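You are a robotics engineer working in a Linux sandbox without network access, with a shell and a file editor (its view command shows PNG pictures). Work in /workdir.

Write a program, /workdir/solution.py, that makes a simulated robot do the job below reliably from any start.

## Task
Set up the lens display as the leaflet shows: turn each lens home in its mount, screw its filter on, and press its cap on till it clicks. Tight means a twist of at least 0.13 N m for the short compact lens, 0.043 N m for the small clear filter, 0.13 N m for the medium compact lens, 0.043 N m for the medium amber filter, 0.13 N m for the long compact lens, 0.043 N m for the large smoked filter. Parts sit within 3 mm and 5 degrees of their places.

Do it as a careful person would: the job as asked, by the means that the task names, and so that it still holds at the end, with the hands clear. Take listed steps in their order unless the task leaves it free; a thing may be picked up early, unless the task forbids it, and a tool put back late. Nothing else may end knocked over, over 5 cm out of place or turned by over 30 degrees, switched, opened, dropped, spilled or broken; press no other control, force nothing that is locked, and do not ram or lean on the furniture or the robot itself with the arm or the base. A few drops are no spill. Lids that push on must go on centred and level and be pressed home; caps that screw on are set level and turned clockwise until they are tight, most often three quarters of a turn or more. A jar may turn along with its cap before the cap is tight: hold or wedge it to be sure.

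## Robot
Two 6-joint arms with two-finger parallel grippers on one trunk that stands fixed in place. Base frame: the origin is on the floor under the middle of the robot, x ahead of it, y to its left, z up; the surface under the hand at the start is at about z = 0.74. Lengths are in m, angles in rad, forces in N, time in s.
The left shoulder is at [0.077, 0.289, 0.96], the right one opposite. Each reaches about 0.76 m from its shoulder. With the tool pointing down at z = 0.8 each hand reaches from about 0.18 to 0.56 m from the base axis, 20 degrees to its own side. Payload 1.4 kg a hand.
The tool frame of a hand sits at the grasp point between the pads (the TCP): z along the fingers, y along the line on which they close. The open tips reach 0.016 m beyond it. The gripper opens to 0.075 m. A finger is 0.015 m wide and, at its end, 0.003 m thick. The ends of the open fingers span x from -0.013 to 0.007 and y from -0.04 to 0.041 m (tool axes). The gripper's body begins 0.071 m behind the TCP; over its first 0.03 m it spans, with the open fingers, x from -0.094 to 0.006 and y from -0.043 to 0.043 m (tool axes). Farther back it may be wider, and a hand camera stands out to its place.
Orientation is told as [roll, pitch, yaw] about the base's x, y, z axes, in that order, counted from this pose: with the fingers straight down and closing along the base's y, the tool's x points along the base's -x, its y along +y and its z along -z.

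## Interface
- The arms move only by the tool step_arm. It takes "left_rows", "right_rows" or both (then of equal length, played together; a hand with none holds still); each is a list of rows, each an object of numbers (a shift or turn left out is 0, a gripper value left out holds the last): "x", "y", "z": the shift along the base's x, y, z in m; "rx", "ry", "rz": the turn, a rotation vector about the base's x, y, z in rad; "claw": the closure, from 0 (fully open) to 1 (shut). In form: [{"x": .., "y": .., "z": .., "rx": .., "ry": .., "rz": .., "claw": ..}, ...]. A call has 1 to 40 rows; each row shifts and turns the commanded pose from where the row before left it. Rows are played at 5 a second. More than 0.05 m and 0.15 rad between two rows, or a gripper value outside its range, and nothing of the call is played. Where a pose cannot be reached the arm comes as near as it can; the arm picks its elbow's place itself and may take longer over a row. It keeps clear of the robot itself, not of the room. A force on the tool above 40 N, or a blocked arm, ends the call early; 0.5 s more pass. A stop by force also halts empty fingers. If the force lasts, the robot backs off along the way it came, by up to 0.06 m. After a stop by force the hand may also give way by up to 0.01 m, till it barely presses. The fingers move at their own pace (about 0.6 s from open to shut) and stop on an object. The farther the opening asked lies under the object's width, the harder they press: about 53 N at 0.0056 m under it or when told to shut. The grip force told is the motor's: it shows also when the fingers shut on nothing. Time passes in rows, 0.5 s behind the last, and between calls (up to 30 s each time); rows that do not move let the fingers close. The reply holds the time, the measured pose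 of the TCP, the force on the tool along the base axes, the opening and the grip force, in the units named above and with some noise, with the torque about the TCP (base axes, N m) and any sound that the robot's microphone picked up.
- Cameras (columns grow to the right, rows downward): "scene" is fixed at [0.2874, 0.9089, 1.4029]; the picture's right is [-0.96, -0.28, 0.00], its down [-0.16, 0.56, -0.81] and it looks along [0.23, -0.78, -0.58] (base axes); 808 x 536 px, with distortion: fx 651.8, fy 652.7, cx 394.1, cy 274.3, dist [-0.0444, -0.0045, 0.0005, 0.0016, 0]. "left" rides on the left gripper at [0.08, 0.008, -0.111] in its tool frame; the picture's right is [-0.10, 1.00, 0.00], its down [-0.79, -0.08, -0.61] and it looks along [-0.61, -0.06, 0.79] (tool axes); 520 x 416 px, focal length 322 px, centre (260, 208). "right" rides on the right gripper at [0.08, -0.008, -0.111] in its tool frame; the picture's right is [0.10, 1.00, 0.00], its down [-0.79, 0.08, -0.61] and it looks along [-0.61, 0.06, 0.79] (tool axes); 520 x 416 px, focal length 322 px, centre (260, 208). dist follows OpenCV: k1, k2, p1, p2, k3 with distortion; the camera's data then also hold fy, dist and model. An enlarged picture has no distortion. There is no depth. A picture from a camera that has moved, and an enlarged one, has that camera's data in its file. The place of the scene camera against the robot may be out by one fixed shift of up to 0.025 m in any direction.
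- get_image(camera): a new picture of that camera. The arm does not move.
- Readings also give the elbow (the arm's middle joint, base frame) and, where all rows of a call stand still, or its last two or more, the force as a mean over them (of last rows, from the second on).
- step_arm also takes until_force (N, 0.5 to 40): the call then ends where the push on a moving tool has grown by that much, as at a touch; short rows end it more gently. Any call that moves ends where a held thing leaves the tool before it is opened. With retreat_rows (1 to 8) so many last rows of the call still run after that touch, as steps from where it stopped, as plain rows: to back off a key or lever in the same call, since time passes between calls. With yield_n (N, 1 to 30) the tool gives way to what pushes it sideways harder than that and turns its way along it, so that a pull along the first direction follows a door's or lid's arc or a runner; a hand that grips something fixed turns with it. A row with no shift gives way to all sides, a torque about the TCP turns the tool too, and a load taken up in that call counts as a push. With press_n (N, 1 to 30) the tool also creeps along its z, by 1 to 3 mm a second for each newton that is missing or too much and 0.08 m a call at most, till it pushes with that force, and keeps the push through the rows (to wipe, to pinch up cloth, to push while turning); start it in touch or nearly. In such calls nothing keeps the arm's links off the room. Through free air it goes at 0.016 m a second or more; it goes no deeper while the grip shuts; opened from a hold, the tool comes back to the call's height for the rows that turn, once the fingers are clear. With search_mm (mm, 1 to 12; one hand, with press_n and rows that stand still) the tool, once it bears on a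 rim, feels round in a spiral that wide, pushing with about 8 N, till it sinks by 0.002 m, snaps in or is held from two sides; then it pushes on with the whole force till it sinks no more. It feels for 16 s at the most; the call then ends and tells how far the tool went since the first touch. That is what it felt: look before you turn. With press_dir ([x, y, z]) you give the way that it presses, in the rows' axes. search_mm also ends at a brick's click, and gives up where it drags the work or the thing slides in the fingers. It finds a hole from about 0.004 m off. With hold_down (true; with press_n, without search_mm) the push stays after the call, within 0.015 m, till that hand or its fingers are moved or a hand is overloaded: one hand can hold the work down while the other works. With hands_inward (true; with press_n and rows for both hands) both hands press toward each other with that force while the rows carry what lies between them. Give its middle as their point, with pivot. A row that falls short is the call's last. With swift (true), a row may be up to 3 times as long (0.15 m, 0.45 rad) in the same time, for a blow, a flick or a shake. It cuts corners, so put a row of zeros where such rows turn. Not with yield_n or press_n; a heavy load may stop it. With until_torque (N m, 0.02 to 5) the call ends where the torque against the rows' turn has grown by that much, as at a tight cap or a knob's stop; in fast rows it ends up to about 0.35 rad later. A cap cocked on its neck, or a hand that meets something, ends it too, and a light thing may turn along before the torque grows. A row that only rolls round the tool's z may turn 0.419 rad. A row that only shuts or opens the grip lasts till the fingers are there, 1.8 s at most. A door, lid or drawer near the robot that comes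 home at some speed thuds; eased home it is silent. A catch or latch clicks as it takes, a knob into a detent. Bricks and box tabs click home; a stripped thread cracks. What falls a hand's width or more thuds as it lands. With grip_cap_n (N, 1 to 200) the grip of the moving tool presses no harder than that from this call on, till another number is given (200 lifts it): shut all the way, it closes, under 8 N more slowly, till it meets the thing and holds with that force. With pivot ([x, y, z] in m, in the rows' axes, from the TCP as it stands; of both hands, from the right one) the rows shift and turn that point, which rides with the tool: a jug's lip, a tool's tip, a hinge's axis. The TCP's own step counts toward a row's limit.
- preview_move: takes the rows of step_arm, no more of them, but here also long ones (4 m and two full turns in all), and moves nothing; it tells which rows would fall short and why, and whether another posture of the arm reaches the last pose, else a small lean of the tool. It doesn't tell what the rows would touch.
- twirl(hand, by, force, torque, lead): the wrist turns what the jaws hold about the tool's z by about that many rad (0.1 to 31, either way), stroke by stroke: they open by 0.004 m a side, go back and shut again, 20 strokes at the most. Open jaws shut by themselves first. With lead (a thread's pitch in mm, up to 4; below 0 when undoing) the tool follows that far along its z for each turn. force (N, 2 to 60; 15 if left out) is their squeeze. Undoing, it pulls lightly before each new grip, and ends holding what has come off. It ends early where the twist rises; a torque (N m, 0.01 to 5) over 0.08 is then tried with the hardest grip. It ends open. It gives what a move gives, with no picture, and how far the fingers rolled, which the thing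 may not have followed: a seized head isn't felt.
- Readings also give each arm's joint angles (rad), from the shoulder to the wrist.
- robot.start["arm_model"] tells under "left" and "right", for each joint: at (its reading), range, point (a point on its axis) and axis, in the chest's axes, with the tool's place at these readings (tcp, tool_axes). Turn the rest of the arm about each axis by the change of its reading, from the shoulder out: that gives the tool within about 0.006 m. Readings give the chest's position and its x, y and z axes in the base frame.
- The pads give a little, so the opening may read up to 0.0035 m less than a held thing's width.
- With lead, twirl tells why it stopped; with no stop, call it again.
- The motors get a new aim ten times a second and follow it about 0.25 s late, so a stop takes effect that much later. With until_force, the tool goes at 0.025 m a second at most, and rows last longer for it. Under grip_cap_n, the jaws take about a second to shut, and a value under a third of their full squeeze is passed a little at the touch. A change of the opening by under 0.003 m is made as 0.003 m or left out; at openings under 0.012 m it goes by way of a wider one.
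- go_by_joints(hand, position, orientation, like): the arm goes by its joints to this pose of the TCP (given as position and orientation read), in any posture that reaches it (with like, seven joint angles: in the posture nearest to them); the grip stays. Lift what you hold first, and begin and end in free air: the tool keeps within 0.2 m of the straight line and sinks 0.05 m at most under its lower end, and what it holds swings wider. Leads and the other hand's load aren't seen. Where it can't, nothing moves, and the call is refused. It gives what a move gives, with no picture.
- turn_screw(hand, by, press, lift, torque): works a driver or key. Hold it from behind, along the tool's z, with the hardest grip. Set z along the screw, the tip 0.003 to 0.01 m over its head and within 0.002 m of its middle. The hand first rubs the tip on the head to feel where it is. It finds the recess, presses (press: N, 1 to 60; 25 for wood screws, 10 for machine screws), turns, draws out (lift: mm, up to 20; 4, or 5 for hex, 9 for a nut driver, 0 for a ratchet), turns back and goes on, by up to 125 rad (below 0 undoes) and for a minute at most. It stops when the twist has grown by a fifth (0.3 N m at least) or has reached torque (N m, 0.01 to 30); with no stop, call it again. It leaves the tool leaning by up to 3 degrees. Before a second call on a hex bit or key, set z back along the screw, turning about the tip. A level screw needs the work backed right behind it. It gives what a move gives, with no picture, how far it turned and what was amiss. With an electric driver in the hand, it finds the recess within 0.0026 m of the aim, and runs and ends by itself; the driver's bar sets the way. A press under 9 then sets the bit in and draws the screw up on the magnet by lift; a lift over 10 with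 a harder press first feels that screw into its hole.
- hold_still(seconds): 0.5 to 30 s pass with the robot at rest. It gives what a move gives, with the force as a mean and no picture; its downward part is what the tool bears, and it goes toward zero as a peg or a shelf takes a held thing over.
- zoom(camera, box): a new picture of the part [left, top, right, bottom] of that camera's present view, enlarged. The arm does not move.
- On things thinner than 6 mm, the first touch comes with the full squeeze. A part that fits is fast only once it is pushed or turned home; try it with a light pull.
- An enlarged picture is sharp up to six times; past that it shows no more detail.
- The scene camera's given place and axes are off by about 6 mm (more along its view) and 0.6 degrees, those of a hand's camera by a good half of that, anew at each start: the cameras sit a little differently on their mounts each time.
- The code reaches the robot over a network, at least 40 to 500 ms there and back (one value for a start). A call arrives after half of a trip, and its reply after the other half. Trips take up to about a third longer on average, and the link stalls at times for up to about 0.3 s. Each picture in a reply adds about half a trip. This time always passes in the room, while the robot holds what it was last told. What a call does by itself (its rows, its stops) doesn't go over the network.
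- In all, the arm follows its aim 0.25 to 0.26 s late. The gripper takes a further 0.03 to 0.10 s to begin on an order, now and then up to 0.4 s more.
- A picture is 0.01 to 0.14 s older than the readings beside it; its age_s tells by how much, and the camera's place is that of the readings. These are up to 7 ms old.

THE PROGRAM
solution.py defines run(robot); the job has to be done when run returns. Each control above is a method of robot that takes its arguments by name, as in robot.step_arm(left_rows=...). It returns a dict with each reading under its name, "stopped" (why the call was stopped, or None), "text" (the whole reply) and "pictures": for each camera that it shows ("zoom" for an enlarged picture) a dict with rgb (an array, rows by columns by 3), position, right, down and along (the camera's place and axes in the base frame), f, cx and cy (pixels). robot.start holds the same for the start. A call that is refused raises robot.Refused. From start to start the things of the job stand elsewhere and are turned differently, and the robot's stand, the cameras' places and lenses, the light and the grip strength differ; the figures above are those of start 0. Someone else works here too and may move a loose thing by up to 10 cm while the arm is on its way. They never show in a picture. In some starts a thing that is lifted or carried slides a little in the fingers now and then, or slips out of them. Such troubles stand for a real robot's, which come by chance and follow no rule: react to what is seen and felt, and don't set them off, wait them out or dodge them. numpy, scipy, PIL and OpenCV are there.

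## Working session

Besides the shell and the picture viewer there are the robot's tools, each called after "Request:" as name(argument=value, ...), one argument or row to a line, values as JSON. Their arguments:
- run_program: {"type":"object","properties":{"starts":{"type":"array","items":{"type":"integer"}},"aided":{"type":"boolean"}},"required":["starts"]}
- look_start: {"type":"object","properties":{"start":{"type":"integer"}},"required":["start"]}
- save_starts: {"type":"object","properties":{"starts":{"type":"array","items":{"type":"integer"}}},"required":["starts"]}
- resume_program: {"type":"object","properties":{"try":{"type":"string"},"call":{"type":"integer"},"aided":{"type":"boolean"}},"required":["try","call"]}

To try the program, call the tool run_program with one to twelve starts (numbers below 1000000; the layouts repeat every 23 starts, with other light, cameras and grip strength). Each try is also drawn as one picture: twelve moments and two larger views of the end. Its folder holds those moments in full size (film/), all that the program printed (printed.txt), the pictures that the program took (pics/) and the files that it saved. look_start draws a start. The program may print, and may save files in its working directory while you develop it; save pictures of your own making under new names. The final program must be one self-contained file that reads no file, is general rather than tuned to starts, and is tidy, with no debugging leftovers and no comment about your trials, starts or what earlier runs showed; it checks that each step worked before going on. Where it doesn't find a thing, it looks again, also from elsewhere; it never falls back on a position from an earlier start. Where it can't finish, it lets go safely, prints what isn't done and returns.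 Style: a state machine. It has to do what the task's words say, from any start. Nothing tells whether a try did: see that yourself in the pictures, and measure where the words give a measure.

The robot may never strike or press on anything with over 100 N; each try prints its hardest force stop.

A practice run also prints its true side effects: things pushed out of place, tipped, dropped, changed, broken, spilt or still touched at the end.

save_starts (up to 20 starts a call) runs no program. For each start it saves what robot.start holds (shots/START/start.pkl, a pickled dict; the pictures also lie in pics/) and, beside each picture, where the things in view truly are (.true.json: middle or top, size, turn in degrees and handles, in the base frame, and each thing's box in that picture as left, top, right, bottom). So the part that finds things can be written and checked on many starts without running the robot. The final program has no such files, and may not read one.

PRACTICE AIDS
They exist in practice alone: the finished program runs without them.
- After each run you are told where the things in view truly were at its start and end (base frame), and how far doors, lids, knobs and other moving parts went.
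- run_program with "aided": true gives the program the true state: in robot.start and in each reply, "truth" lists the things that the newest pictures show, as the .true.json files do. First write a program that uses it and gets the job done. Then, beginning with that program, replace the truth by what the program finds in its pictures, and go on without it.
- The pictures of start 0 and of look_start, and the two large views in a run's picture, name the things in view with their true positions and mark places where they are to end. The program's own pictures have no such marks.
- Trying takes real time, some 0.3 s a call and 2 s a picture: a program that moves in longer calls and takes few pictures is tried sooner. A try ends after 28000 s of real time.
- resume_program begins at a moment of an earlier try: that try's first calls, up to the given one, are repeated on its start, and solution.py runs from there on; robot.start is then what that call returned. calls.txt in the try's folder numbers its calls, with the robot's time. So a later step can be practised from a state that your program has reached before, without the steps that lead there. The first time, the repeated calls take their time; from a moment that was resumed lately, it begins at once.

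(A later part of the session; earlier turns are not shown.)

```bash
cd /workdir/src; cat -n p7_job.py
```

```text
     1	
     2	
     3	# ---------------------------------------------------------------------------------------------------------------
     4	# The job, as a state machine
     5	# ---------------------------------------------------------------------------------------------------------------
     6	
     7	LOOKOUTS = {"left": ((0.3, 0.05), (-0.5, 0.05), (-0.65, 0.5), (-0.1, 0.5), (0.45, 0.5)),
     8	            "right": ((-0.2, 0.0), (0.3, 0.0), (0.0, 0.35), (0.6, 0.35))}
     9	RAIL_VIEWS = ((0.28, -0.2, 0.9), (0.3, 0.4, 0.0), (0.33, 0.1, 0.4), (0.28, -0.2, -0.9))
    10	FINGER_BOX = [110, 110, 410, 350]
    11	FINE = (0.003, 0.002, 0.001, 0.0007)
    12	SETBACKS, WELL_SEATED = 10, 0.72
    13	TURNING_GRIP, CARRYING_GRIP = 20, 32
    14	CAP_FORCES, SNAPS = (7, 10, 13, 16, 19), ("snap", "click")
    15	SEEK = np.array([[0, 0, 0], [0, 0, 0], [-1, 0, 0], [1, 0, 0], [0, 0, 0], [0, 1, 0], [0, -1, 0], [-1.6, 0, 0]]) * 0.0016
    16	
    17	
    18	def lookout(hand, heading, lean):
    19	    return Pose(SHOULDER[hand] + turn(UP, heading) @ [0.24, 0, 0.02], tool_axes(heading, lean))
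    20	
    21	
    22	def levelled(pose):
    23	    return Pose([*pose.p[:2], TABLE], turn(UP, math.atan2(pose.R[1, 0], pose.R[0, 0])))
    24	
    25	
    26	def merit(fit):
    27	    return fit.share() ** 2 * math.sqrt(fit.count())
    28	
    29	
    30	class Job:
    31	    """Each state is a method that does one step, checks it, and gives the next state."""
    32	
    33	    def __init__(self, robot):
    34	        self.robot = robot
    35	        self.arms = [Arm(robot, hand) for hand in SIDE]
    36	        self.rail, self.parts = make_things()
    37	        self.waiting = list(self.parts)
    38	        self.arm = self.part = self.move = None
    39	        self.pictures, self.spots = [], np.zeros((0, 3))
    40	        self.setbacks = self.moves = self.tries = 0
    41	        self.display_lost = False
    42	
    43	    def run(self):
    44	        state = self.survey
    45	        while state:
    46	            try:
    47	                state = state()
    48	            except (Trouble, self.robot.Refused) as trouble:
    49	                print(f"{self.part.name if self.part else 'looking round'}: {trouble}")
    50	                self.setbacks += 1
    51	                state = self.recover if self.setbacks < SETBACKS + 3 else None
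    52	        undone = [part.name for part in self.parts if not part.done]
    53	        print("Not done: " + ", ".join(undone) if undone else "The lens display is set up.")
    54	
    55	    # What is known
    56	
    57	    def placed(self):
    58	        """The parts whose places are known, brought up to date."""
    59	        for part in self.parts:
    60	            if part.seated and isinstance(part, Disc):
    61	                part.pose = part.seat()
    62	        if self.arm and self.arm.held and not self.arm.held.seated:
    63	            self.arm.held.pose = self.arm.pose @ self.arm.hold
    64	        return [part for part in self.parts if part.pose is not None]
    65	
    66	    def things(self):
    67	        return [thing for thing in (self.rail, *self.placed()) if thing.pose is not None and thing is not self.arm.held]
    68	
    69	    def free(self):
    70	        """The spots of bare table that nothing has come to since."""
    71	        return self.spots[np.all([thing.distance(self.spots + UP * 0.01) > 0.055 for thing in self.things()], 0)]
    72	
    73	    # Moving and looking
    74	
    75	    def use(self, arm):
    76	        """Makes this arm the working one, with the other out of its way."""
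    77	        if arm is not self.arm:
    78	            self.arm, = (other for other in self.arms if other is not arm)
    79	            self.park()
    80	            self.arm = arm
    81	
    82	    def nearest_arm(self, point):
    83	        return min(self.arms, key=lambda arm: length(point - SHOULDER[arm.hand]))
    84	
    85	    def park(self):
    86	        self.go(lookout(self.arm.hand, -0.85 * SIDE[self.arm.hand], 0), OPEN)
    87	
    88	    def go(self, tool, gap=None):
    89	        self.arm.travel(tool, [Table, Leaflet, *self.things()], gap)
    90	
    91	    def view_from_afar(self, point, distance, lean=0.1, sideways=0.0):
    92	        """Goes where the camera shows the point; tells whether the arm can."""
    93	        tool = vantage(self.arm, point, self.things(), distance, lean, sideways)
    94	        if tool is not None:
    95	            self.go(tool, None if self.arm.held else OPEN)
    96	        return tool is not None
    97	
    98	    def scene_view(self):
    99	        self.park()
   100	        height, width = self.robot.start["pictures"]["scene"]["rgb"].shape[:2]
   101	        picture = self.robot.zoom(camera="scene", box=[0, 0, width, height])["pictures"]["zoom"]
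   102	        return View(picture, camera_of(picture), white_of(picture["rgb"]))
   103	
   104	    def views_all_round(self):
   105	        for arm in sorted(self.arms, key=lambda arm: arm is not self.arm):
   106	            self.use(arm)
   107	            for heading, lean in LOOKOUTS[arm.hand]:
   108	                self.go(lookout(arm.hand, heading, lean), OPEN)
   109	                yield arm.look()
   110	        yield self.scene_view()
   111	
   112	    def search(self, views, wanted):
   113	        """Gives the wanted parts the poses at which the views show them best, and the others of them none."""
   114	        for part in wanted:
   115	            part.pose = None
   116	        for kind in (Lens, Disc):
   117	            sought, others, found = [part for part in wanted if isinstance(part, kind)], self.placed(), []
   118	            for view in views if sought else ():
   119	                if kind is Lens:
   120	                    fits = [(lens, match_lens(view, lens, pixel, others))
   121	                            for lens in sought for pixel in band_pixels(view, lens, self.rail, others)]
   122	                    found += [(lens, fit) for lens, fit in fits if lens.matches(fit)]
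   123	                else:
   124	                    loose = [part for part in self.parts if isinstance(part, Disc) and part not in others]
   125	                    found += [(disc, fit) for disc, fit in find_discs(view, loose, others) if disc in sought
   126	                              and min(length(fit.pose.p - self.rail.mount(c).p) for c in self.rail.colours) > 0.025]
   127	            for part, fit in sorted(found, key=lambda item: -merit(item[1])):
   128	                if part.pose is None and all(other.distance(fit.pose.p) > 0.005 for other in self.placed()):
   129	                    part.pose = fit.pose
   130	
   131	    def match(self, view, shape, guess, reach, spread, tilts=(np.zeros(3),)):
   132	        """The best fit of the shape within about `reach` of the guess, which may also be tilted in these ways."""
   133	        others = [part for part in self.placed()
   134	                  if part is not shape and not (isinstance(shape, Lens) and part in shape.riders())]
   135	        if isinstance(shape, Lens) and shape.lifted:
   136	            others.append(Bore(self.rail.mount(shape.colour)))
   137	        ray = unit(guess.p - view.camera.p)
   138	        depths = (0, -0.008, 0.008, -0.016, 0.016)[:1 if reach < 0.01 else 3 if len(tilts) > 1 else 5]
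   139	        starts = [slide(view, shape, guess.shifted(ray * depth).turned(tilt), reach, others)[1]
   140	                  for depth in depths for tilt in tilts]
   141	        return max((fit_pose([view], shape, start, FINE, spread, others, guess) for start in starts),
   142	                   key=lambda fit: fit.strength)
   143	
   144	    def sight(self, part, reach):
   145	        """Looks at a loose part from close by and corrects its pose; tells whether it is there."""
   146	        view = self.arm.look(part.pose @ part.hull(), reach + 0.006)
   147	        guess = squared(part.pose)
   148	        tilt = 0.02 if isinstance(part, Disc) and guess.axis[2] == 1 else 0.15
   149	        fit = self.match(view, part, guess, reach, np.array([0.012, 0.012, 0.012, tilt, tilt, 0.15]))
   150	        if part.matches(fit):
   151	            part.pose = fit.pose
   152	        return part.matches(fit)
   153	
   154	    def view_seat(self, margin):
   155	        """An enlarged view of the lens that the part belongs on, or of its bare mount."""
   156	        lens = self.part.lens()
   157	        points = (lens.pose if lens.seated else lens.seat()) @ (lens.hull() * [1.2, 1.2, 1])
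   158	        if not lens.seated:
   159	            points = points[points[:, 2] < TABLE + 0.03]
   160	        return self.arm.look(np.concatenate([points, self.part.seat() @ (SPOKES * self.part.radius)]), margin)
   161	
   162	    def match_seat(self, view, reach):
   163	        lens, give = self.part.lens(), 0.008 if reach > 0.01 else 0.002
   164	        shape = lens if lens.seated else self.rail
   165	        return shape, self.match(view, shape, shape.pose, reach, np.array([give, give, give, 0.01, 0.01, 0.02]))
   166	
   167	    def sight_seat(self, reach, least=0.0):
   168	        """Corrects the place of the display from a close look at the part's seat; tells whether that is there."""
   169	        shape, fit = self.match_seat(self.view_seat(reach + 0.004), reach)
   170	        if not shape.matches(fit) or fit.share() < least:
   171	            return False
   172	        lens = self.part.lens()
   173	        near = shape.pose.inverse() @ (lens.pose.p if lens.seated else self.rail.mount(lens.colour).p)
   174	        shift = fit.pose @ near - shape.pose @ near
   175	        for thing in (self.rail, *(part for part in self.parts if part.seated)):
   176	            thing.pose = thing.pose.shifted(shift)
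   177	        return True
   178	
   179	    def close_in(self, goal):
   180	        """Goes to goal(), a pose near the seat, and looks again till a look hardly changes where that is."""
   181	        for _ in range(4):
   182	            before = goal()
   183	            self.arm.line(before, pace=0.008)
   184	            if not (self.sight_seat(0.004) or self.sight_seat(0.025)):
   185	                raise Trouble("its seat does not show from close by")
   186	            if length(goal().p - before.p) < 0.004:
   187	                return
   188	
   189	    def sight_held(self):
   190	        """Corrects the pose of the part in the hand, which may have slid or swivelled on the pads."""
   191	        arm, part = self.arm, self.part
   192	        self.check_hold()
   193	        axes = np.kron(np.eye(2), arm.pose.R)
   194	        for reach, give, swivels in ((0.005, 0.002, (0, -3, 3)), (0.028, 0.015, (0, -4, 4, -12, 12, -24, 24))):
   195	            guess = arm.pose @ arm.hold
   196	            view = arm.look(guess @ part.hull(), reach + 0.003)
   197	            spread = axes @ np.diag(np.square([give, 0.0005, give, 0.01, 20 * give, 0.01])) @ axes.T
   198	            fit = self.match(view, part, guess, reach, spread, np.outer(swivels, arm.pose.R[:, 1]) * DEG)
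   199	            if part.matches(fit):
   200	                arm.hold = arm.pose.inverse() @ fit.pose
   201	                return True
   202	        return False
   203	
   204	    def sits(self):
   205	        """Whether the part shows on its seat: a lens true in its mount, a disc in the outline of its lens."""
   206	        part, shares = self.part, []
   207	        if isinstance(part, Lens):
   208	            return self.sight_seat(0.02, WELL_SEATED)
   209	        if not self.sight_seat(0.02):
   210	            return False
   211	        view = self.view_seat(0.008)
   212	        for part.seated, part.pose in ((False, None), (True, part.seat())):
   213	            shares.append(self.match_seat(view, 0.003)[1].share())
   214	        return shares[1] > shares[0]
   215	
   216	    def gripped(self):
   217	        """How much wider than the part the thing between the fingers is."""
   218	        return self.arm.gap - 2 * self.part.radius
   219	
   220	    def holds(self):
   221	        return -0.0045 < self.gripped() < 0.003
   222	
   223	    def check_hold(self):
   224	        if not self.holds():
   225	            raise Trouble("it is not in the fingers")
   226	
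   227	    def release(self):
   228	        arm = self.arm
   229	        arm.press(wrench(), rows=1)
   230	        arm.set_gap(opening(self.part))
   231	        arm.held, self.part.lifted = None, False
   232	        arm.line(arm.pose.shifted(arm.pose.axis * -BACK_OFF + UP * 0.01))
   233	
   234	    def tool_at(self, place):
   235	        """The easiest tool pose that puts the held part in this place."""
   236	        tools = place @ Pose(R=turn(UP, HEADINGS)) @ self.arm.hold.inverse()
   237	        cost = handling(self.arm, self.part, tools, apart_from(self.things(), self.part))
   238	        if not np.isfinite(cost.min()):
   239	            raise Trouble("the way it sits in the hand, it can't be put there")
   240	        return tools[cost.argmin()]
   241	
   242	    def hover_over(self, tool):
   243	        """A pose above this one and, if there is room, beyond it, so that the held part shows clear of its seat."""
   244	        arm, things = self.arm, self.things()
   245	        beyond = unit((tool.p - (tool @ arm.mount).p) * [1, 1, 0])
   246	        tools = tool.shifted(UP * HOVER + np.outer([0.035, 0.02, 0], beyond))
   247	        clear = arm.clearances(tools, arm.gap, things, arm.hold @ arm.held.hull())[0].min(-1)
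   248	        usable = (strain(arm, tools, arm.gap, things, least_bend=0.1) < 1.5) & (clear > 0.015)
   249	        return tools[usable.argmax() if usable.any() else -1]
   250	
   251	    # States: getting to know the table
   252	
   253	    def survey(self):
   254	        for arm in self.arms:
   255	            arm.sync()
   256	        self.pictures = []
   257	        for arm in self.arms:
   258	            self.use(arm)
   259	            pictures, fingers = [], []
   260	            for heading, lean in LOOKOUTS[arm.hand]:
   261	                self.go(lookout(arm.hand, heading, lean), OPEN)
   262	                pictures.append(arm.picture())
   263	                if lean < 0.1:
   264	                    fingers.append(arm.picture(FINGER_BOX))
   265	            arm.white = np.median([white_of(picture["rgb"]) for picture in pictures], 0)
   266	            calibrate_camera(arm, fingers)
   267	            self.pictures += [(arm, picture) for picture in pictures]
   268	        return self.calibrate
   269	
   270	    def calibrate(self):
   271	        rail = self.rail
   272	        found = [find_rail(arm.view_of(picture, OPEN), rail) for arm, picture in self.pictures]
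   273	        found = [item for item in found if item] or [find_rail(self.scene_view(), rail)]
   274	        if found[0] is None:
   275	            raise Trouble("the rail is not to be seen")
   276	        fit, rail.colours = max(found, key=lambda item: item[0].count())
< truncated lines 277-281 >
   282	                    self.pictures.append((arm, arm.picture()))
   283	        calibrate_joints(self.arms, rail, list(rail_sights(rail, self.pictures)))
   284	        views = [arm.view_of(picture, OPEN) for arm, picture in self.pictures]
   285	        self.spots = free_spots(views)
   286	        self.search(views, self.parts)
   287	        return self.next_part
   288	
   289	    def find_display(self):
   290	        """Looks for the rail, which is not where it was, and moves what is known of it and its lenses there."""
   291	        rail = self.rail
   292	        self.use(self.nearest_arm(rail.pose.p))
   293	        nearby = (self.arm.look() for wish in RAIL_VIEWS if self.view_from_afar(rail.pose.p, *wish))
   294	        for view in itertools.chain(nearby, self.views_all_round()):
   295	            found = find_rail(view, Rail())
   296	            if found:
   297	                rail.pose, rail.colours = levelled(found[0].pose), found[1]
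   298	                for lens in self.parts[:3]:
   299	                    if lens.seated:
   300	                        lens.pose = lens.seat()
   301	                break
   302	        self.display_lost = False
   303	        return self.find
   304	
   305	    # States: fetching a part
   306	
   307	    def next_part(self):
   308	        while self.waiting:
   309	            self.part = self.waiting.pop(0)
   310	            self.setbacks = self.moves = self.tries = 0
   311	            if isinstance(self.part, Lens):
   312	                return self.find
   313	            if self.part.base.done:
   314	                return self.find if self.part.pose is None else self.plan
   315	        self.part = None
   316	        return self.finish
   317	
   318	    def look_over(self, place):
   319	        """Looks for the part round this place, from two sides; tells whether it is there."""
   320	        place = np.minimum(place, [np.inf, np.inf, TABLE + 0.04])
   321	        self.use(self.nearest_arm(place))
   322	        for wish in ((0.22, 0.1, 0.0), (0.3, 0.2, 0.6)):
   323	            if self.view_from_afar(place, *wish):
   324	                self.search([self.arm.look(place + spokes(8) * 0.13)], [self.part])
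   325	                if self.part.pose is not None:
   326	                    return True
   327	        return False
   328	
   329	    def find(self):
   330	        part = self.part
   331	        if part.pose is not None and self.look_over(part.middle):
   332	            return self.plan
   333	        for view in self.views_all_round():
   334	            self.search([view], [part])
   335	            if part.pose is not None and self.look_over(part.middle):
   336	                return self.plan
   337	        self.setbacks += 2
   338	        raise Trouble("it is not to be seen")
   339	
   340	    def plan(self):
   341	        part = self.part
   342	        self.moves += 1
   343	        if self.moves > 30:
   344	            self.setbacks = max(self.setbacks, SETBACKS)
   345	            raise Trouble("it gets no nearer to its seat")
   346	        self.move = plan_move(self.arms, part, self.free(), self.things())
   347	        far = min(length((part.middle - shoulder)[:2]) for shoulder in SHOULDER.values()) > 0.6
   348	        if isinstance(part, Lens) and abs(part.pose.axis[2]) < 0.3 and far and not (self.move and self.move.cost < 9):
   349	            return self.roll
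   350	        if self.move is None:
   351	            part.pose, place = None, part.middle
   352	            self.look_over(place)
   353	            raise Trouble("no arm can take it where it is")
   354	        return self.pick
   355	
   356	    def roll(self):
   357	        """Rolls a lens that lies too far out to be gripped a little nearer, under the fingertips."""
   358	        lens = self.part
   359	        self.use(self.nearest_arm(lens.middle))
   360	        arm = self.arm
   361	        tool, _ = plan_roll(arm, lens, self.things())
   362	        self.go(tool.shifted(tool.axis * -0.02 + UP * 0.03), 0.05)
   363	        if not self.sight(lens, 0.025):
   364	            return self.find
   365	        tool, way = plan_roll(arm, lens, self.things())
   366	        arm.set_gap(0.004)
   367	        arm.line(tool.shifted(UP * 0.012))
   368	        arm.settle(tool.shifted(UP * 0.008), 0.003, 0.005)
   369	        arm.lower(tool, 2.5)
   370	        arm.line(arm.pose.shifted(way), pace=0.003, load=arm.load)
   371	        arm.line(arm.pose.shifted(UP * 0.04), pace=0.008)
   372	        lens.pose = lens.pose.shifted(way / 2)
   373	        return self.plan
   374	
   375	    def pick(self):
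   376	        self.use(self.move.arm)
   377	        arm, part, planned = self.arm, self.part, squared(self.part.pose)
   378	        tool = planned @ self.move.grip
   379	        self.go(tool.shifted(tool.axis * -BACK_OFF), opening(part))
   380	        if not self.sight(part, 0.025):
   381	            return self.find
   382	
   383	        def grasp():
   384	            return Pose(part.pose.p, rot(swing(planned.axis, squared(part.pose).axis)) @ planned.R) @ self.move.grip
   385	
   386	        change, tool = tool.gap_to(grasp()), grasp()
   387	        if length(change[:3]) > 0.02 or length(change[3:]) > 10 * DEG or arm.room(arm.joints(tool)) < 0.03:
   388	            return self.plan
   389	        arm.line(tool.shifted(tool.axis * -0.035))
   390	        arm.settle(tool.shifted(tool.axis * -0.035), 0.003, 0.005)
   391	        arm.line(tool.shifted(UP * 0.003), pace=0.008)
   392	        if not (self.sight(part, 0.006) or self.sight(part, 0.02)):
   393	            raise Trouble("it is not between the fingers")
   394	        arm.settle(grasp(), *((0.0015, 0.0008) if isinstance(part, Disc) else (0.002, 0.002)))
   395	        arm.set_gap(0, CARRYING_GRIP)
   396	        self.check_hold()
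   397	        arm.held, arm.hold = part, between_pads(arm.pose.inverse() @ grasp() @ self.move.grip.inverse())
   398	        part.lifted = True
   399	        arm.line(arm.pose.shifted(UP * HOVER), pace=0.008)
   400	        self.check_hold()
   401	        return self.insert if self.move.place is None else self.set_down
   402	
   403	    def set_down(self):
   404	        arm, part, place = self.arm, self.part, self.move.place
   405	        self.go(self.tool_at(place).shifted(UP * HOVER))
   406	        self.sight_held()
   407	        arm.line(arm.placing(place).shifted(UP * 0.012))
   408	        arm.lower(arm.placing(place).shifted(UP * 0.003), 2)
   409	        self.check_hold()
   410	        part.pose = pointing((arm.pose @ arm.hold).p, place.axis)
   411	        self.release()
   412	        if self.setbacks >= SETBACKS:
   413	            return self.next_part
   414	        return self.find_display if self.display_lost else self.plan
   415	
   416	    # States: fitting a part
   417	
   418	    def insert(self):
   419	        """Lowers the part into its seat. After a miss it aims a little to one side, then to another."""
   420	        arm, part = self.arm, self.part
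   421	        self.go(self.hover_over(self.tool_at(part.seat())))
   422	        if not self.sight_held():
   423	            raise Trouble("it is not to be seen in the hand")
   424	        aside = turn(UP, math.atan2(*(arm.pose.p - (arm.pose @ arm.mount).p)[1::-1])) @ SEEK[self.tries % len(SEEK)]
   425	        foot, rim = arm.hold @ (UP * -part.height), aside + UP * (part.slack + part.entry)
   426	        arm.line(arm.placing(part.seat()).shifted(rim + UP * 0.028))
   427	        self.check_hold()
   428	        if not self.sight_seat(0.025):
   429	            self.display_lost = True
   430	            raise Trouble("its seat is not to be seen")
   431	        self.tries += 1
   432	        self.close_in(lambda: arm.placing(part.seat()).shifted(rim + UP * 0.009))
   433	        tool = arm.placing(part.seat())
   434	        arm.line(tool.shifted(rim + UP * 0.003), pace=0.003)
   435	        arm.settle(tool.shifted(rim + UP * 0.002), 0.0007, 0.0015, foot)
   436	        arm.sound = None
   437	        arm.lower(tool.shifted(aside + UP * part.slack), 4)
   438	        self.check_hold()
   439	        if isinstance(part, Cap):
   440	            return self.press_on
   441	        miss = (arm.pose @ arm.hold) @ (UP * -part.height) - part.seat() @ (UP * (part.slack - part.height))
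   442	        if not -0.007 < miss[2] < 0.003 or length(miss[:2]) > 0.0035:
   443	            return self.withdraw
   444	        part.pose, part.seated = part.seat(), True
   445	        self.release()
   446	        return self.tighten
   447	
   448	    def withdraw(self):
   449	        self.arm.line(self.arm.pose.shifted(UP * 0.025), pace=0.005)
   450	        if self.tries % 4 == 0:
   451	            raise Trouble("it does not go into its seat")
   452	        return self.insert
   453	
   454	    def press_on(self):
   455	        """Presses the cap, harder step by step, till it is heard to snap in, and once more to be sure it is home."""
   456	        arm, part = self.arm, self.part
   457	        place = arm.pose
   458	        for force in CAP_FORCES:
   459	            snapped = arm.sound in SNAPS
   460	            if arm.press(wrench(UP * -force), at=place) or snapped:
   461	                break
   462	        arm.press(wrench(), rows=2)
   463	        if arm.sound not in SNAPS:
   464	            return self.withdraw
   465	        part.pose, part.seated = part.seat(), True
   466	        self.release()
   467	        if arm.sound not in SNAPS:
   468	            raise Trouble("it sprang off again")
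   469	        part.done = True
   470	        return self.next_part
   471	
   472	    def regrip(self, grip):
   473	        """Closes the fingers on the seated part; gives by how much they had to be raised to get it alone."""
   474	        arm, part, raised = self.arm, self.part, 0
   475	        for _ in range(4):
   476	            arm.settle((Pose(part.pose.p) @ grip).shifted(UP * raised), 0.0014, 0.0008)
   477	            arm.set_gap(0, TURNING_GRIP)
   478	            if -0.003 < self.gripped() < 0.0008:
   479	                return raised
   480	            raised += 0.0015 * np.sign(self.gripped())
   481	            arm.set_gap(opening(part))
   482	        raise Trouble("the fingers do not get a hold of it on its seat")
   483	
   484	    def tighten(self):
   485	        part = self.part
   486	        self.placed()
   487	        arm, grips = plan_stroke(self.arms, part, self.things())
   488	        self.use(arm)
   489	        tool = Pose(part.pose.p) @ grips[0]
   490	        self.go(tool.shifted(tool.axis * -BACK_OFF), opening(part))
   491	        if not self.sight_seat(0.02, 0.6):
   492	            raise Trouble("it is not to be seen on its seat")
   493	        self.close_in(lambda: (Pose(part.pose.p) @ grips[0]).shifted(UP * 0.006))
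   494	        turned, push = 0, wrench(UP * -3.5)
   495	        while turned < part.most_turn:
   496	            grips = grips.shifted(UP * self.regrip(grips[0]))
   497	            start = arm.pose
   498	            arm.press(push)
   499	            stopped = arm.follow(Pose(part.pose.p) @ grips[1:], push, until_torque=part.twist)
   500	            angle = (0.5 - rotvec(arm.pose.R @ start.R.T)[2]) % (2 * math.pi) - 0.5
   501	            if stopped and angle < 10 * DEG:
   502	                part.done = True
   503	                self.release()
   504	                return self.next_part
   505	            turned += max(angle, 0.3)
   506	            arm.press(wrench(), rows=1)
   507	            arm.set_gap(opening(part))
   508	            back = grips[min(int(angle / (5 * DEG)), len(grips.p) - 1)::-1]
   509	            arm.follow((Pose(part.pose.p) @ back[(len(back.p) - 1) % 2::2]).shifted(UP * 0.001))
   510	        raise Trouble("it does not come tight")
   511	
   512	    # States: getting out of trouble, and the end
   513	
   514	    def recover(self):
   515	        arm, part = self.arm, self.part
   516	        if part is None:
   517	            return self.survey if self.waiting and self.setbacks < 3 else None
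   518	        if arm.held and not part.seated and self.holds() and len(self.free()):
   519	            arm.line(arm.pose.shifted(UP * 0.03))
   520	            places = resting(part, self.free(), [UP])
   521	            tools = Pose(places.p[:, None]) @ Pose(R=turn(UP, HEADINGS)) @ arm.hold.inverse()
   522	            cost = handling(arm, part, tools, self.things()).min(-1) + 3 * length(places.p - arm.pose.p)
   523	            self.move.place = places[cost.argmin()]
   524	            return self.set_down
   525	        self.placed()
   526	        self.release()
   527	        if self.setbacks >= SETBACKS:
   528	            return self.next_part
   529	        near_seat = part.pose is not None and length(part.pose.p - part.seat().p) < 0.07
   530	        return self.inspect if near_seat else self.find
   531	
   532	    def inspect(self):
   533	        """Looks whether the part is on its seat, rests awry on it, or is gone. A loose cap is taken again."""
   534	        part = self.part
   535	        self.use(self.nearest_arm(part.seat().p))
   536	        part.pose, part.seated = part.seat(), True
   537	        there = self.view_from_afar(part.pose.p - UP * 0.02, 0.2, 0.35) and self.sits()
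   538	        part.seated = there and not isinstance(part, Cap)
   539	        if part.seated:
   540	            return self.tighten
   541	        return self.plan if there or self.sight(part, 0.02) else self.find
   542	
   543	    def finish(self):
   544	        self.park()
   545	        return None
   546	
   547	
   548	def between_pads(hold):
   549	    """The pose of a part in the tool's frame once the pads have centred and squared it."""
   550	    pivot = hold @ (UP * -(hold.p @ hold.axis))
   551	    hold = hold.turned(swing(hold.axis, unit(hold.axis * [1, 0, 1])), about=pivot)
   552	    return Pose(hold.p * [1, 0, 1], hold.R)
   553	
   554	
   555	def rail_sights(rail, pictures):
   556	    """What `calibrate_joints` needs, from those of the pictures that show all three mounts."""
   557	    for arm, picture in pictures:
   558	        view = arm.view_of(picture, OPEN)
   559	        found = find_rail(view, rail)
   560	        if found and found[1] == rail.colours:
   561	            fit = fit_pose([view], rail, found[0].pose, FINE[1:], (0.05, 0.05, 0.05, 0.2, 0.2, 0.2))
   562	            if min(fit.count(colour) for colour in rail.colours) > 20:
   563	                q = inverse(arm.hand, camera_of(picture) @ arm.given_mount.inverse())
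   564	                covariance = 4 * np.linalg.inv(fit.information + np.eye(6)) + np.diag(np.repeat([0.001, 0.003], 3) ** 2)
   565	                yield arm, q, arm.pose_at(q).inverse() @ fit.pose, covariance
   566	
   567	
   568	def run(robot):
   569	    Job(robot).run()
```

```bash
cd /workdir/src; cat log_wrap.py build.py sm.py; cat mock.py; cat t12.py
```

```text
# ======== development logging (not part of the final program) ========
import pickle, time, traceback, zlib
NAMES={'short lens':'short compact lens','medium lens':'medium compact lens','long lens':'long compact lens','clear filter':'small clear filter','amber filter':'medium amber filter','smoked filter':'large smoked filter','small cap':'small pinch cap','medium cap':'medium pinch cap','large cap':'large pinch cap','lens display rail':'lens display rail'}
TRACE=[]; LOGF=[]; FITS=[]; TRUTH={}; CUR={'n':0,'clock':0,'job':None}; SNAP={}
def mm(v): return '['+' '.join('%.1f'%(x*1000) for x in np.ravel(v))+']'
def log(*a): LOGF.append('%4d %6.1f '%(CUR['n'],CUR['clock'])+' '.join(str(x) for x in a))
class Spy:
    def __init__(s,robot): s._r=robot; s.start=robot.start; s.Refused=robot.Refused
    def __getattr__(s,name):
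        f=getattr(s._r,name)
        def call(**k):
            r=f(**k); CUR['n']+=1; CUR['clock']=r.get('clock',CUR['clock'])
            for t in r.get('truth') or []: TRUTH[t['name']]=t
            tx=r.get('text',''); j=CUR['job']
            if j and j.part and j.arm:
                a=j.arm; pic=list(r.get('pictures',{}).values()) if name in('zoom','get_image') else []; t=TRUTH.get(NAMES[j.part.name])
                TRACE.append(dict(n=CUR['n'],call=name,clock=r.get('clock'),hand=a.hand,part=j.part.name,pos=r.get(a.hand+'_position'),ori=r.get(a.hand+'_orientation'),cam=[(p['position'],p['right'],p['down'],p['along'],p.get('age_s')) for p in pic],true=t and (t['centre'],t['tilt'],t['yaw']),hold=(a.hold.p,a.hold.R) if a.held else None,offsets=a.offsets,shift=a.shift,aim=a.aim,F=r.get(a.hand+'_ft_force')))
            if name=='hold_still': log('    still moving')
            if name=='step_arm':
                h='left' if 'left_rows' in k else 'right'
                snd=[l for l in tx.split('\n') if any(w in l.lower() for w in ('sound','click','thud','crack','heard'))]
                if r['stopped'] or snd: log('      !',r['stopped'],snd)
                if CUR.get('verbose'): log('        rows',len(k[h+'_rows']),'F',r[h+'_ft_force'],'T',r[h+'_wrist_torque'],'gap',r[h+'_finger_gap'],'z %.4f'%r[h+'_position'][2])
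            return r
        return call
def wrap(cls,name,after=None,before=None):
    f=getattr(cls,name)
    def g(self,*a,**k):
        n=CUR['n']; b=before(self,*a,**k) if before else None
        r=f(self,*a,**k)
        if after: after(self,r,CUR['n']-n,b,*a,**k)
        return r
    g.__name__=name; setattr(cls,name,g)
def tr(p):
    t=TRUTH.get(NAMES[p.name]); return '' if not t else 'true %s tilt %s yaw %s'%(mm(t['centre']),t['tilt'],t['yaw'])
def snap(j):
    r=[a.robot for a in j.arms]; pics=j.pictures; j.robot=None; j.pictures=[]
    for a in j.arms: a.robot=None; a.reply={k:v for k,v in a.reply.items() if k!='pictures'}; a.lens.rgb=None
    b=pickle.dumps(plain(j,{})); j.robot=r[0]; j.pictures=pics
    for a in j.arms: a.robot=r[0]
    return b
def plain(o,memo):
    if id(o) in memo: return memo[id(o)]
    if isinstance(o,(Job,Arm,Part,Rail,Pose,Move,View)):
        d={'__cls':type(o).__name__}; memo[id(o)]=d
        for k,v in o.__dict__.items():
            if not callable(v): d[k]=plain(v,memo)
        return d
    if isinstance(o,list): return [plain(x,memo) for x in o]
    if isinstance(o,tuple): return tuple(plain(x,memo) for x in o)
    return o
def unplain(o,memo):
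    if id(o) in memo: return memo[id(o)]
    if isinstance(o,dict) and '__cls' in o:
        x=object.__new__(globals()[o['__cls']]); memo[id(o)]=x
        for k,v in o.items():
            if k!='__cls': setattr(x,k,unplain(v,memo))
        return x
    if isinstance(o,list): return [unplain(x,memo) for x in o]
    if isinstance(o,tuple): return tuple(unplain(x,memo) for x in o)
    return o
def enter(name):
    def before(j):
        p=j.part; log('==',name,p.name if p else '',j.arm.hand if j.arm else '',(mm(p.middle) if p.pose is not None else 'nowhere')+' '+tr(p) if p else '')
        CUR['verbose']=name in VERBOSE
        if name not in ('survey','calibrate'): SNAP[CUR['n'],name]=snap(j)
    return before
for s_ in STATES: wrap(Job,s_,before=enter(s_))
def after_plan(j,r,n,b):
    m=j.move
    if m: log('   move',m.arm.hand,'lean %.0f cost %.1f'%(math.acos(-m.grip.axis[2])/DEG*np.sign(1e-6-m.grip.R[2,0]),m.cost),'seat' if m.place is None else mm(m.place.p)+str(m.place.axis.round(1)),'spots',len(j.free()))
wrap(Job,'plan',after_plan)
def after_cal(j,r,n,b):
    for a in j.arms: log('   ',a.hand,(a.offsets/DEG).round(1),mm(a.shift))
    for p in j.parts: log('   ',p.name,'nowhere' if p.pose is None else mm(p.middle)+str(p.pose.axis.round(2)),tr(p))
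    pickle.dump([(a.hand,p) for a,p in j.pictures],open('survey.pkl','wb'))
wrap(Job,'calibrate',after_cal)
_fit_pose=fit_pose; LAST=[]
def fit_pose(*a,**k):
    f=_fit_pose(*a,**k); LAST.append(f); return f
def keep(view,j,**k):
    FITS.append(dict(n=CUR['n'],jpg=cv2.imencode('.png',view.rgb)[1],f=view.f,centre=view.centre,camera=(view.camera.p,view.camera.R),white=view.white,screens=view.screens,job=snap(j),**k))
def after_match(j,f,n,b,view,shape,guess,reach,spread,tilts=()):
    held=j.arm.held is shape and not shape.seated; ok=shape.matches(f)
    log('    match#%d'%len(FITS),shape.name,'held' if held else '','OK' if ok else 'FAIL','%.2f %d'%(f.share(),f.count()),'d',mm(f.pose.p-guess.p),'tilt %.1f'%(angle_between(f.pose.axis,guess.axis)/DEG))
    keep(view,j,kind='match',shape=shape.name,guess=(guess.p,guess.R),fit=(f.pose.p,f.pose.R),reach=reach,spread=spread,ok=ok,truth=dict(TRUTH))
wrap(Job,'match',after_match,lambda *a,**k:LAST.clear())
LEADS=[]
wrap(Arm,'nudge',lambda a,r,n,b,goal,point:LEADS.append((CUR['n'],a.hand,b,a.q,a.aim-a.give(a.q,a.load),a.pose@point-goal@point)),lambda a,*x:a.q)
def after_sync(a,r,n,b):
    if length(a.pose.p-b[0].p)>0.002: log('    sync moved',mm(a.pose.p-b[0].p),'lead',(b[1]/DEG).round(1),((a.aim-a.q)/DEG).round(1))
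wrap(Arm,'sync',after_sync,lambda a:(a.pose,a.aim-a.q))
wrap(Job,'sits',lambda j,r,n,b:log('    sits',r))
def after_search(j,r,n,b,views,wanted):
    if len(views)==1:
        p=wanted[0]; log('    search#%d'%len(FITS),p.name,'nowhere' if p.pose is None else mm(p.middle)+str(p.pose.axis.round(2)),tr(p))
        keep(views[0],j,kind='search',shape=p.name,fit=None if p.pose is None else (p.pose.p,p.pose.R),ok=p.pose is not None)
    LAST.clear()
wrap(Job,'search',after_search)
def after_settle(a,r,n,b,goal,across,height,point=np.zeros(3)): log('    settle',b,'->',mm(a.pose@point-goal@point),'rot %.1f'%(length(a.pose.gap_to(goal)[3:])/DEG),'calls',n)
wrap(Arm,'settle',after_settle,lambda a,goal,across,height,point=np.zeros(3):mm(a.pose@point-goal@point))
wrap(Arm,'lower',lambda a,r,n,b,goal,push:log('    lower',mm(a.pose.p-goal.p),'rot %.1f'%(length(a.pose.gap_to(goal)[3:])/DEG),'calls',n,tr(a.held) if a.held else ''))
wrap(Arm,'set_gap',lambda a,r,n,b,gap,squeeze=None:log('    grip',mm(a.gap),a.reply[a.hand+'_grasp_force'],'moved',mm(a.pose.p-b)) if gap==0 else None,lambda a,*x,**k:a.pose.p)
def after_follow(a,r,n,b,poses,load=None,**o):
    if 'until_torque' in o: log('    stroke %.0f of %.0f'%(-rotvec(a.pose.R@b.R.T)[2]/DEG,-rotvec(poses.R[-1]@b.R.T)[2]/DEG),'lean %.0f'%(math.acos(-b.axis[2])/DEG),'off',mm(a.pose.p-poses.p[-1]),'T',a.reply[a.hand+'_wrist_torque'],'F',a.reply[a.hand+'_ft_force'],'gap',mm(a.gap))
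wrap(Arm,'follow',after_follow,lambda a,*x,**k:a.pose)
wrap(Arm,'press',lambda a,r,n,b,load,rows=2,at=None:log('    press',load[:3],'moved',mm(a.pose.p-at.p),'rot %.1f'%(length(a.pose.gap_to(at)[3:])/DEG),'F',a.reply[a.hand+'_ft_force'],'gap',mm(a.gap)) if at is not None else None)
_print=print
def print(*a): log('PRINT',*a); _print(*a)
class Halt(Exception): pass
def run(robot):
    spy=Spy(robot); j=Job(spy) if RESUME is None else unplain(pickle.loads(zlib.decompress(RESUME[2])),{})
    CUR['job']=j
    try:
        if RESUME is None: j.run()
        else:
            CUR['n']=RESUME[0]; j.robot=spy
            for a in j.arms: a.robot=spy
            j.survey=getattr(j,RESUME[1]); j.run()
    except Halt: log('halt')
    except Exception: log(traceback.format_exc()); _print(traceback.format_exc()[-600:])
    open('log.txt','w').write('\n'.join(LOGF)+'\n'); pickle.dump(dict(fits=FITS,snap=SNAP,leads=LEADS,trace=TRACE),open('fits.pkl','wb'))
"""build.py [final] [resume=RUN:call:state] [verbose=a,b] [extra=file] [parts=N]"""
import sys,glob,pickle,zlib,re
o=dict(a.split('=',1) if '=' in a else (a,1) for a in sys.argv[1:])
s=''.join(open(f).read() for f in sorted(glob.glob('/workdir/src/p[0-9]_*.py')))
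if 'final' not in o:
    res=None
    if 'resume' in o:
        run,n,st=o['resume'].split(':'); S=pickle.load(open(glob.glob(f'/workdir/runs/{run}*/fits.pkl')[0],'rb'))['snap']; res=(int(n),st,zlib.compress(S[int(n),st]))
    job=s[s.index('    # States: getting to know'):]; states=[n for n in re.findall(r'\n    def (\w+)\(self\):',job)]
    s+='\nRESUME=%r\nVERBOSE=%r\nSTATES=%r\n'%(res,o.get('verbose','').split(','),states)+open('/workdir/src/log_wrap.py').read()
    if 'parts' in o: s+='''
def halt_(j):
    if len(j.waiting)<=9-%s: raise Halt
wrap(Job,'next_part',before=halt_)
'''%o['parts']
    if 'extra' in o: s+=open(o['extra']).read()
compile(s,'s','exec'); open('/workdir/solution.py','w').write(s); print(len(s.split('\n')),'lines')
"""sm.py RUN [starts] [part regex]: per part summary"""
import sys,re,glob
run=int(sys.argv[1]); st=sys.argv[2].split(',') if len(sys.argv)>2 and sys.argv[2]!='-' else None; pat=sys.argv[3] if len(sys.argv)>3 else '.'
for d in sorted(glob.glob(f'/workdir/runs/{run:03d}_start*'),key=lambda d:int(d.split('start')[1])):
    s=d.split('start')[1]
    if st and s not in st: continue
    out={}; part=None; strokes=[]; state=None
    for l in open(d+'/log.txt'):
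        m=re.search(r'== (\w+) (\w+ (?:lens|filter|cap))',l)
        if m:
            state=m[1]
            if state!='next_part':
                part=m[2]; o=out.setdefault(part,dict(t0=int(l.split()[0]),ev=[],st=[]))
                c={'pick':'P','set_down':'D','insert':'I','withdraw':'w','roll':'R','recover':'!','inspect':'?','find':'f','tighten':'T','press_on':'p','find_display':'F'}.get(state,'')
                o['ev'].append(c)
        if part is None: continue
        o['t1']=int(l.split()[0]) if l.split() and l.split()[0].isdigit() else o['t1']
        m=re.search(r'stroke (-?\d+) of',l)
        if m: o['st'].append(int(m[1]))
        if 'heard' in l: o['ev'].append('<'+re.search(r'heard: (\w+)',l)[1]+'>')
        if 'left the tool' in l and state!='tighten': o['ev'].append('<LEFT>')
    for p,o in out.items():
        if re.search(pat,p): print(s,p,'%d-%d'%(o['t0'],o['t1']),''.join(o['ev'])[:70],*([sum(x%360 if x<-20 else x for x in o['st']),o['st']] if o['st'] else []))
import sys,os,subprocess
subprocess.run([sys.executable,'/workdir/src/build.py'])
from t12 import *
import t12
src=open('/workdir/solution.py').read(); G={}; exec(compile(src,'solution.py','exec'),G); os.chdir('/tmp')
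s=int(sys.argv[1]); P,T=B[s]; _,_,spots=bed(s); Pose=G['Pose']
class Mock:
    class Refused(Exception): pass
    def __init__(m):
        m.start=st; m.pose={h:G['Arm'](FakeRobot(st),h).pose for h in SIDE}; m.pose={h:G['forward'](h,G['inverse'](h,readpose(st,h))) for h in SIDE}; m.gap={h:0.075 for h in SIDE}; m.t=0; m.mount={h:m.pose[h].inverse()@G['camera_of'](st['pictures'][h]) for h in SIDE}; m.k=0
    def reply(m,stopped=None):
        r=dict(stopped=stopped,text='heard: snap',clock=m.t)
        for h in SIDE: r.update({h+'_position':m.pose[h].p,h+'_orientation':Rotation.from_matrix(m.pose[h].R@FINGERS_DOWN).as_euler('xyz'),h+'_finger_gap':m.gap[h],h+'_wrist_torque':[0,0,0.3],h+'_ft_force':[0,0,0],h+'_grasp_force':0,h+'_joint angles':[0]*7})
        return r
    def hold_still(m,**k): return m.reply()
    def go_by_joints(m,**k): return m.reply()
    def step_arm(m,left_rows=None,right_rows=None,**o):
        h='left' if left_rows else 'right'; j=J and J[0]; assert 1<=len(left_rows or right_rows)<=40
        m.k+='until_torque' in o
        if 'until_torque' in o and m.k%3==0: return m.reply('torque')
        for r in left_rows or right_rows:
            d=np.array([r[k] for k in ('x','y','z','rx','ry','rz')]); assert length(d[:3])<=0.05 and length(d[3:])<=0.15; m.pose[h]=m.pose[h].moved(d); m.t+=0.2
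            if 'claw' in r: m.gap[h]=0.075*(1-r['claw']) if r['claw']<1 else 2*j.part.radius-0.0005
        m.t+=0.7
        return m.reply()
    def get_image(m,camera):
        c=m.pose[camera]@m.mount[camera]; p=dict(st['pictures'][camera]); p.update(position=c.p,right=c.R[:,0],down=c.R[:,1],along=c.R[:,2]); return dict(pictures={camera:p,'zoom':p})
    def zoom(m,camera,box): assert 0<=box[0]<box[2]<=520 and 0<=box[1]<box[3]<=416,box; return m.get_image(camera)
J=[]; Job=G['Job']
def calibrate(j):
    J.append(j); j.rail.pose=Pose(*P['rail']); j.rail.colours=('yellow','green','blue'); j.spots=spots
    for p in j.parts: p.pose=Pose(*P[p.name])
    j.view_from_afar(j.rail.pose.p,0.28,-0.2,0.9)
    return j.next_part
Job.calibrate=calibrate; G['calibrate_camera']=lambda *a:None; Job.match=lambda j,v,sh,g,r,sp,t=0:G['Fit'](g,{k:100 for k in ('light','yellow','green','blue')},{k:100 for k in ('light','yellow','green','blue')}); G['looks_like']=lambda *a:True
def search(j,v,w): pass
Job.search=search
def lower(a,goal,push): a.line(goal,pace=0.003)
G['Arm'].lower=lower; G['BACKLASH'][:]=1e-9; G['STIFFNESS'][:]=1e9
G['run'](Mock()); print(G['LOGF'][-1])
from dv import *
B=pickle.load(open('bed.pkl','rb')); st=pickle.load(open('../shots/0/start.pkl','rb'))
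def boxd(t,P):
    R=turn(UP,t['yaw']*DEG); b=np.abs((P-t['centre'])@R)[:,:2]-np.array(t['size'][:2])/2; return length(np.maximum(b,0))
def bed(s):
    P,T=B[s]; rail,parts=make_things(); rail.pose=Pose(*P['rail']); rail.colours=('yellow','green','blue')
    if s==0: pass
    for p in parts: p.pose=Pose(*P[p.name])
    G=np.stack(grid(np.arange(0.28,0.6,0.05),np.arange(-0.25,0.6,0.05),[TABLE]),1)
    d=np.min([boxd(T[n],G) for n in ('lens holder','filter board','lens display rail') if n in T]+[p.distance(G+UP*0.02) for p in parts[:3]],0)
    return rail,parts,G[d>0.06]
if __name__=='__main__':
  arms=[Arm(FakeRobot(st),h) for h in SIDE]
  for s in range(23):
    rail,parts,spots=bed(s); out=[]; t0=time.time()
    for p in parts:
        o=''
        for k in range(12):
            m=plan_move(arms,p,spots,[rail]+parts)
            if m is None or (m.cost>9 and not upright(p.pose) and length((p.middle-SHOULDER['left'])[:2])>0.6):
                try: t,w=plan_roll(arms[0],p,[rail]+parts)
                except Trouble: o+='NONE'; break
                p.pose=p.pose.shifted(w/2); o+='~%d'%round(math.acos(-t.axis[2])/DEG); continue
            o+='%s%d(%.1f)'%(m.arm.hand[0],round(math.acos(-m.grip.axis[2])/DEG*np.sign(1e-6-m.grip.R[2,0])),m.cost)
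            if m.place is None: break
            p.pose=m.place
        p.pose=p.seat(); p.seated=True
        if isinstance(p,Filter) and 0:
            a,g=plan_stroke(arms,p,[rail]+parts); o+='|%s%d:%d'%(a.hand[0],round(math.acos(-g.axis[0,2])/DEG),5*len(g.p)-5)
        out.append(o)
    print(s,' '.join(out[:3]),'%d %.0fs'%(len(spots),time.time()-t0))
```

```bash
cd /workdir/src; sed -n 270,288p p7_job.py; cat ed.py lg.py; python sm.py 32 | cut -c1-200
```

```text
    def calibrate(self):
        rail = self.rail
        found = [find_rail(arm.view_of(picture, OPEN), rail) for arm, picture in self.pictures]
        found = [item for item in found if item] or [find_rail(self.scene_view(), rail)]
        if found[0] is None:
            raise Trouble("the rail is not to be seen")
        fit, rail.colours = max(found, key=lambda item: item[0].count())
        rail.pose = levelled(fit.pose)
        for arm in reversed(self.arms):
            self.use(arm)
            for wish in RAIL_VIEWS:
                if self.view_from_afar(rail.pose.p, *wish):
                    self.pictures.append((arm, arm.picture()))
        calibrate_joints(self.arms, rail, list(rail_sights(rail, self.pictures)))
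        views = [arm.view_of(picture, OPEN) for arm, picture in self.pictures]
        self.spots = free_spots(views)
        self.search(views, self.parts)
        return self.next_part

def sub(f,a,b,n=1):
    import glob
    f=glob.glob('/workdir/src/'+f+'*.py')[0]
    s=open(f).read(); assert s.count(a)>=1,(f,a[:80]); assert n==0 or s.count(a)==1,('many',a[:80]); open(f,'w').write(s.replace(a,b))
def between(f,a,b,new):
    import glob
    f=glob.glob('/workdir/src/'+f+'*.py')[0]
    s=open(f).read(); i=s.index(a); k=s.index(b,i+1) if b else len(s); open(f,'w').write(s[:i]+new+s[k:])
"""lg.py RUN_START 'from regex' [nlines] : compact log view"""
import sys,re
a,b=sys.argv[1].split('_'); L=open(f'/workdir/runs/{int(a):03d}_start{b}/log.txt').read().split('\n')
i=next(k for k,l in enumerate(L) if re.search(sys.argv[2],l)); n=int(sys.argv[3]) if len(sys.argv)>3 else 40
for l in [l for l in L[i:] if '== plan' not in l][:n]:
    l=re.sub(r'^ *(\d+) +[\d.]+ +',r'\1 ',l); l=l.replace('; the commanded pose is now the measured one','').replace('the torque grew by the amount asked','torque').replace('.0 ',' ').replace('.0]',']')
    print(l[:170])
0 short lens 174-256 fPIT 63 [61, 2]
0 medium lens 256-354 fPIT 66 [63, 3]
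0 long lens 354-697 fRRRRPP!fRPPDPIT 62 [61, 1]
0 clear filter 697-827 PIT 729 [-175, 113, 180, 164, 81, 6]
0 amber filter 827-970 PIT 738 [-180, 91, 112, 134, 179, 41, 1]
0 smoked filter 970-1135 PIT 726 [150, 121, 179, -180, 94, 2]
0 small cap 1135-1206 PIp<snap>
0 medium cap 1206-3333 PIpwIpwIpwIpw!DPIpwIpwIpwIpw!DPIpwIpwIpwIpw!DPIpwIpwIpwIpw!DPIpwIpwIpw
0 large cap 3333-3409 PIp<snap>
1 short lens 184-315 fPDPIT 64 [63, 1]
1 medium lens 315-586 fRRPfPDPDPIT 64 [63, 1]
1 long lens 586-741 fPDPIT 64 [62, 2]
1 clear filter 741-955 PIT 743 [80, 80, 80, 64, 80, 79, 80, 80, 79, 36, 5]
1 amber filter 955-1175 PIT 739 [80, 80, 80, 80, 79, 80, 80, 80, 80, 19, 1]
1 smoked filter 1175-1312 PIT 315 [130, 46, 130, 9]
1 small cap 1312-1373 PIp<snap>
1 medium cap 1373-1531 PIpwIpwIp<snap>
1 large cap 1531-1818 PIpwIpwIpwIpw!DPIp<snap>
5 short lens 161-267 fPIT 64 [63, 1]
5 medium lens 267-358 fPIwIT 62 [61, 1]
5 long lens 358-550 fRPDPDPIT 61 [60, 1]
5 clear filter 550-686 PIT 727 [170, 170, 166, 170, 50, 1]
5 amber filter 686-792 PIT 720 [180, 180, 180, 179, 1]
5 smoked filter 792-866 PIT 4 [4]
5 small cap 866-922 PIp<snap>
5 medium cap 922-968 PIp<snap>
5 large cap 968-1022 PIp<snap>
6 short lens 182-287 fPIT 69 [65, 4]
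6 medium lens 287-391 fPIT 65 [64, 1]
6 long lens 391-523 fPDPIT 63 [62, 1]
6 clear filter 523-645 PIT 739 [148, 179, 180, 72, 159, 1]
6 amber filter 645-790 PIT 724 [180, 24, 35, -179, -180, 123, 1]
6 smoked filter 790-1004 PIT 760 [20, 100, 100, 100, 100, 99, 100, 99, 40, 2]
6 small cap 1004-1066 PIp<snap>
6 medium cap 1066-1246 PIpwIpwIpwIpw!D!D!D!D!D!D!D!D!D!D!D!D
8 short lens 156-328 fPDPIT 63 [61, 2]
8 medium lens 328-437 fPIT 64 [61, 3]
8 long lens 437-634 fPDPIwIT 65 [63, 2]
8 clear filter 634-854 PIT 723 [75, 75, 75, 33, 63, 74, 74, 75, 75, 75, 27, 2]
8 amber filter 854-988 PIT 723 [125, 125, 125, 125, 126, 92, 5]
8 smoked filter 988-1131 PIT 742 [25, -176, 99, 23, -175, -175, 40, 1]
8 small cap 1131-1181 PIp<snap>
8 medium cap 1181-1246 PIp<snap>
8 large cap 1246-1418 PIpwIpwIpwIpw!D!D!D!D!D!D!D!D!D!D!D!D
9 short lens 186-274 fPIT 64 [61, 3]
9 medium lens 274-388 fPIT 63 [62, 1]
9 long lens 388-627 fPDPI!DPIT 63 [62, 1]
9 clear filter 627-769 PIT 721 [163, 179, 179, 144, 47, 9]
9 amber filter 769-873 PIT 7 [7]
9 smoked filter 873-1098 PDPIT 724 [80, 79, 79, 80, 80, 80, 80, 80, 79, 7]
9 small cap 1098-1163 PIp<snap>
9 medium cap 1163-1230 PIp<snap>
9 large cap 1230-1344 PIpwIp<snap>
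14 short lens 160-297 fPIwIT 63 [61, 2]
14 medium lens 297-527 f!f!f!f!f!f!f!f!f!f!
14 long lens 527-1164 fPDP!fP!fP!fP!fP!fP!fP!fPDPIT 68 [65, 3]
14 clear filter 1164-1300 PIT 719 [14, 179, -180, 123, 150, 64, 9]
14 smoked filter 1300-1529 PPDPIT 719 [80, 80, 80, 79, 79, 80, 79, 79, 80, 3]
14 small cap 1529-1631 PIpwIp<snap>
14 large cap 1631-1876 PIpwIpwIpwIpw!D!D!D!D!D!D!D!D!D!D!D!D
18 short lens 158-263 fPIT 64 [62, 2]
18 medium lens 263-368 fPIT 64 [62, 2]
18 long lens 368-994 fRRRRR!fPDPDPI!DP<LEFT>!fPI!DFfPI!DFfPIT 63 [59, 4]
18 clear filter 994-1154 PIT 724 [32, -176, -175, -176, 136, 3]
18 amber filter 1154-1301 PIT 730 [19, 109, 110, 110, 110, 110, 110, 49, 3]
18 smoked filter 1301-1440 PIT 90 [19, 69, 2]
18 small cap 1440-1961 PIpwIpwIpwIpw!DPIpwIpwIpwI!D!fPIp<snap>
18 medium cap 1961-2180 PIpwIpwIpwIpw!DPIp<snap>
18 large cap 2180-2464 PIpwIpwIpwIpw!DPIp<snap>
```

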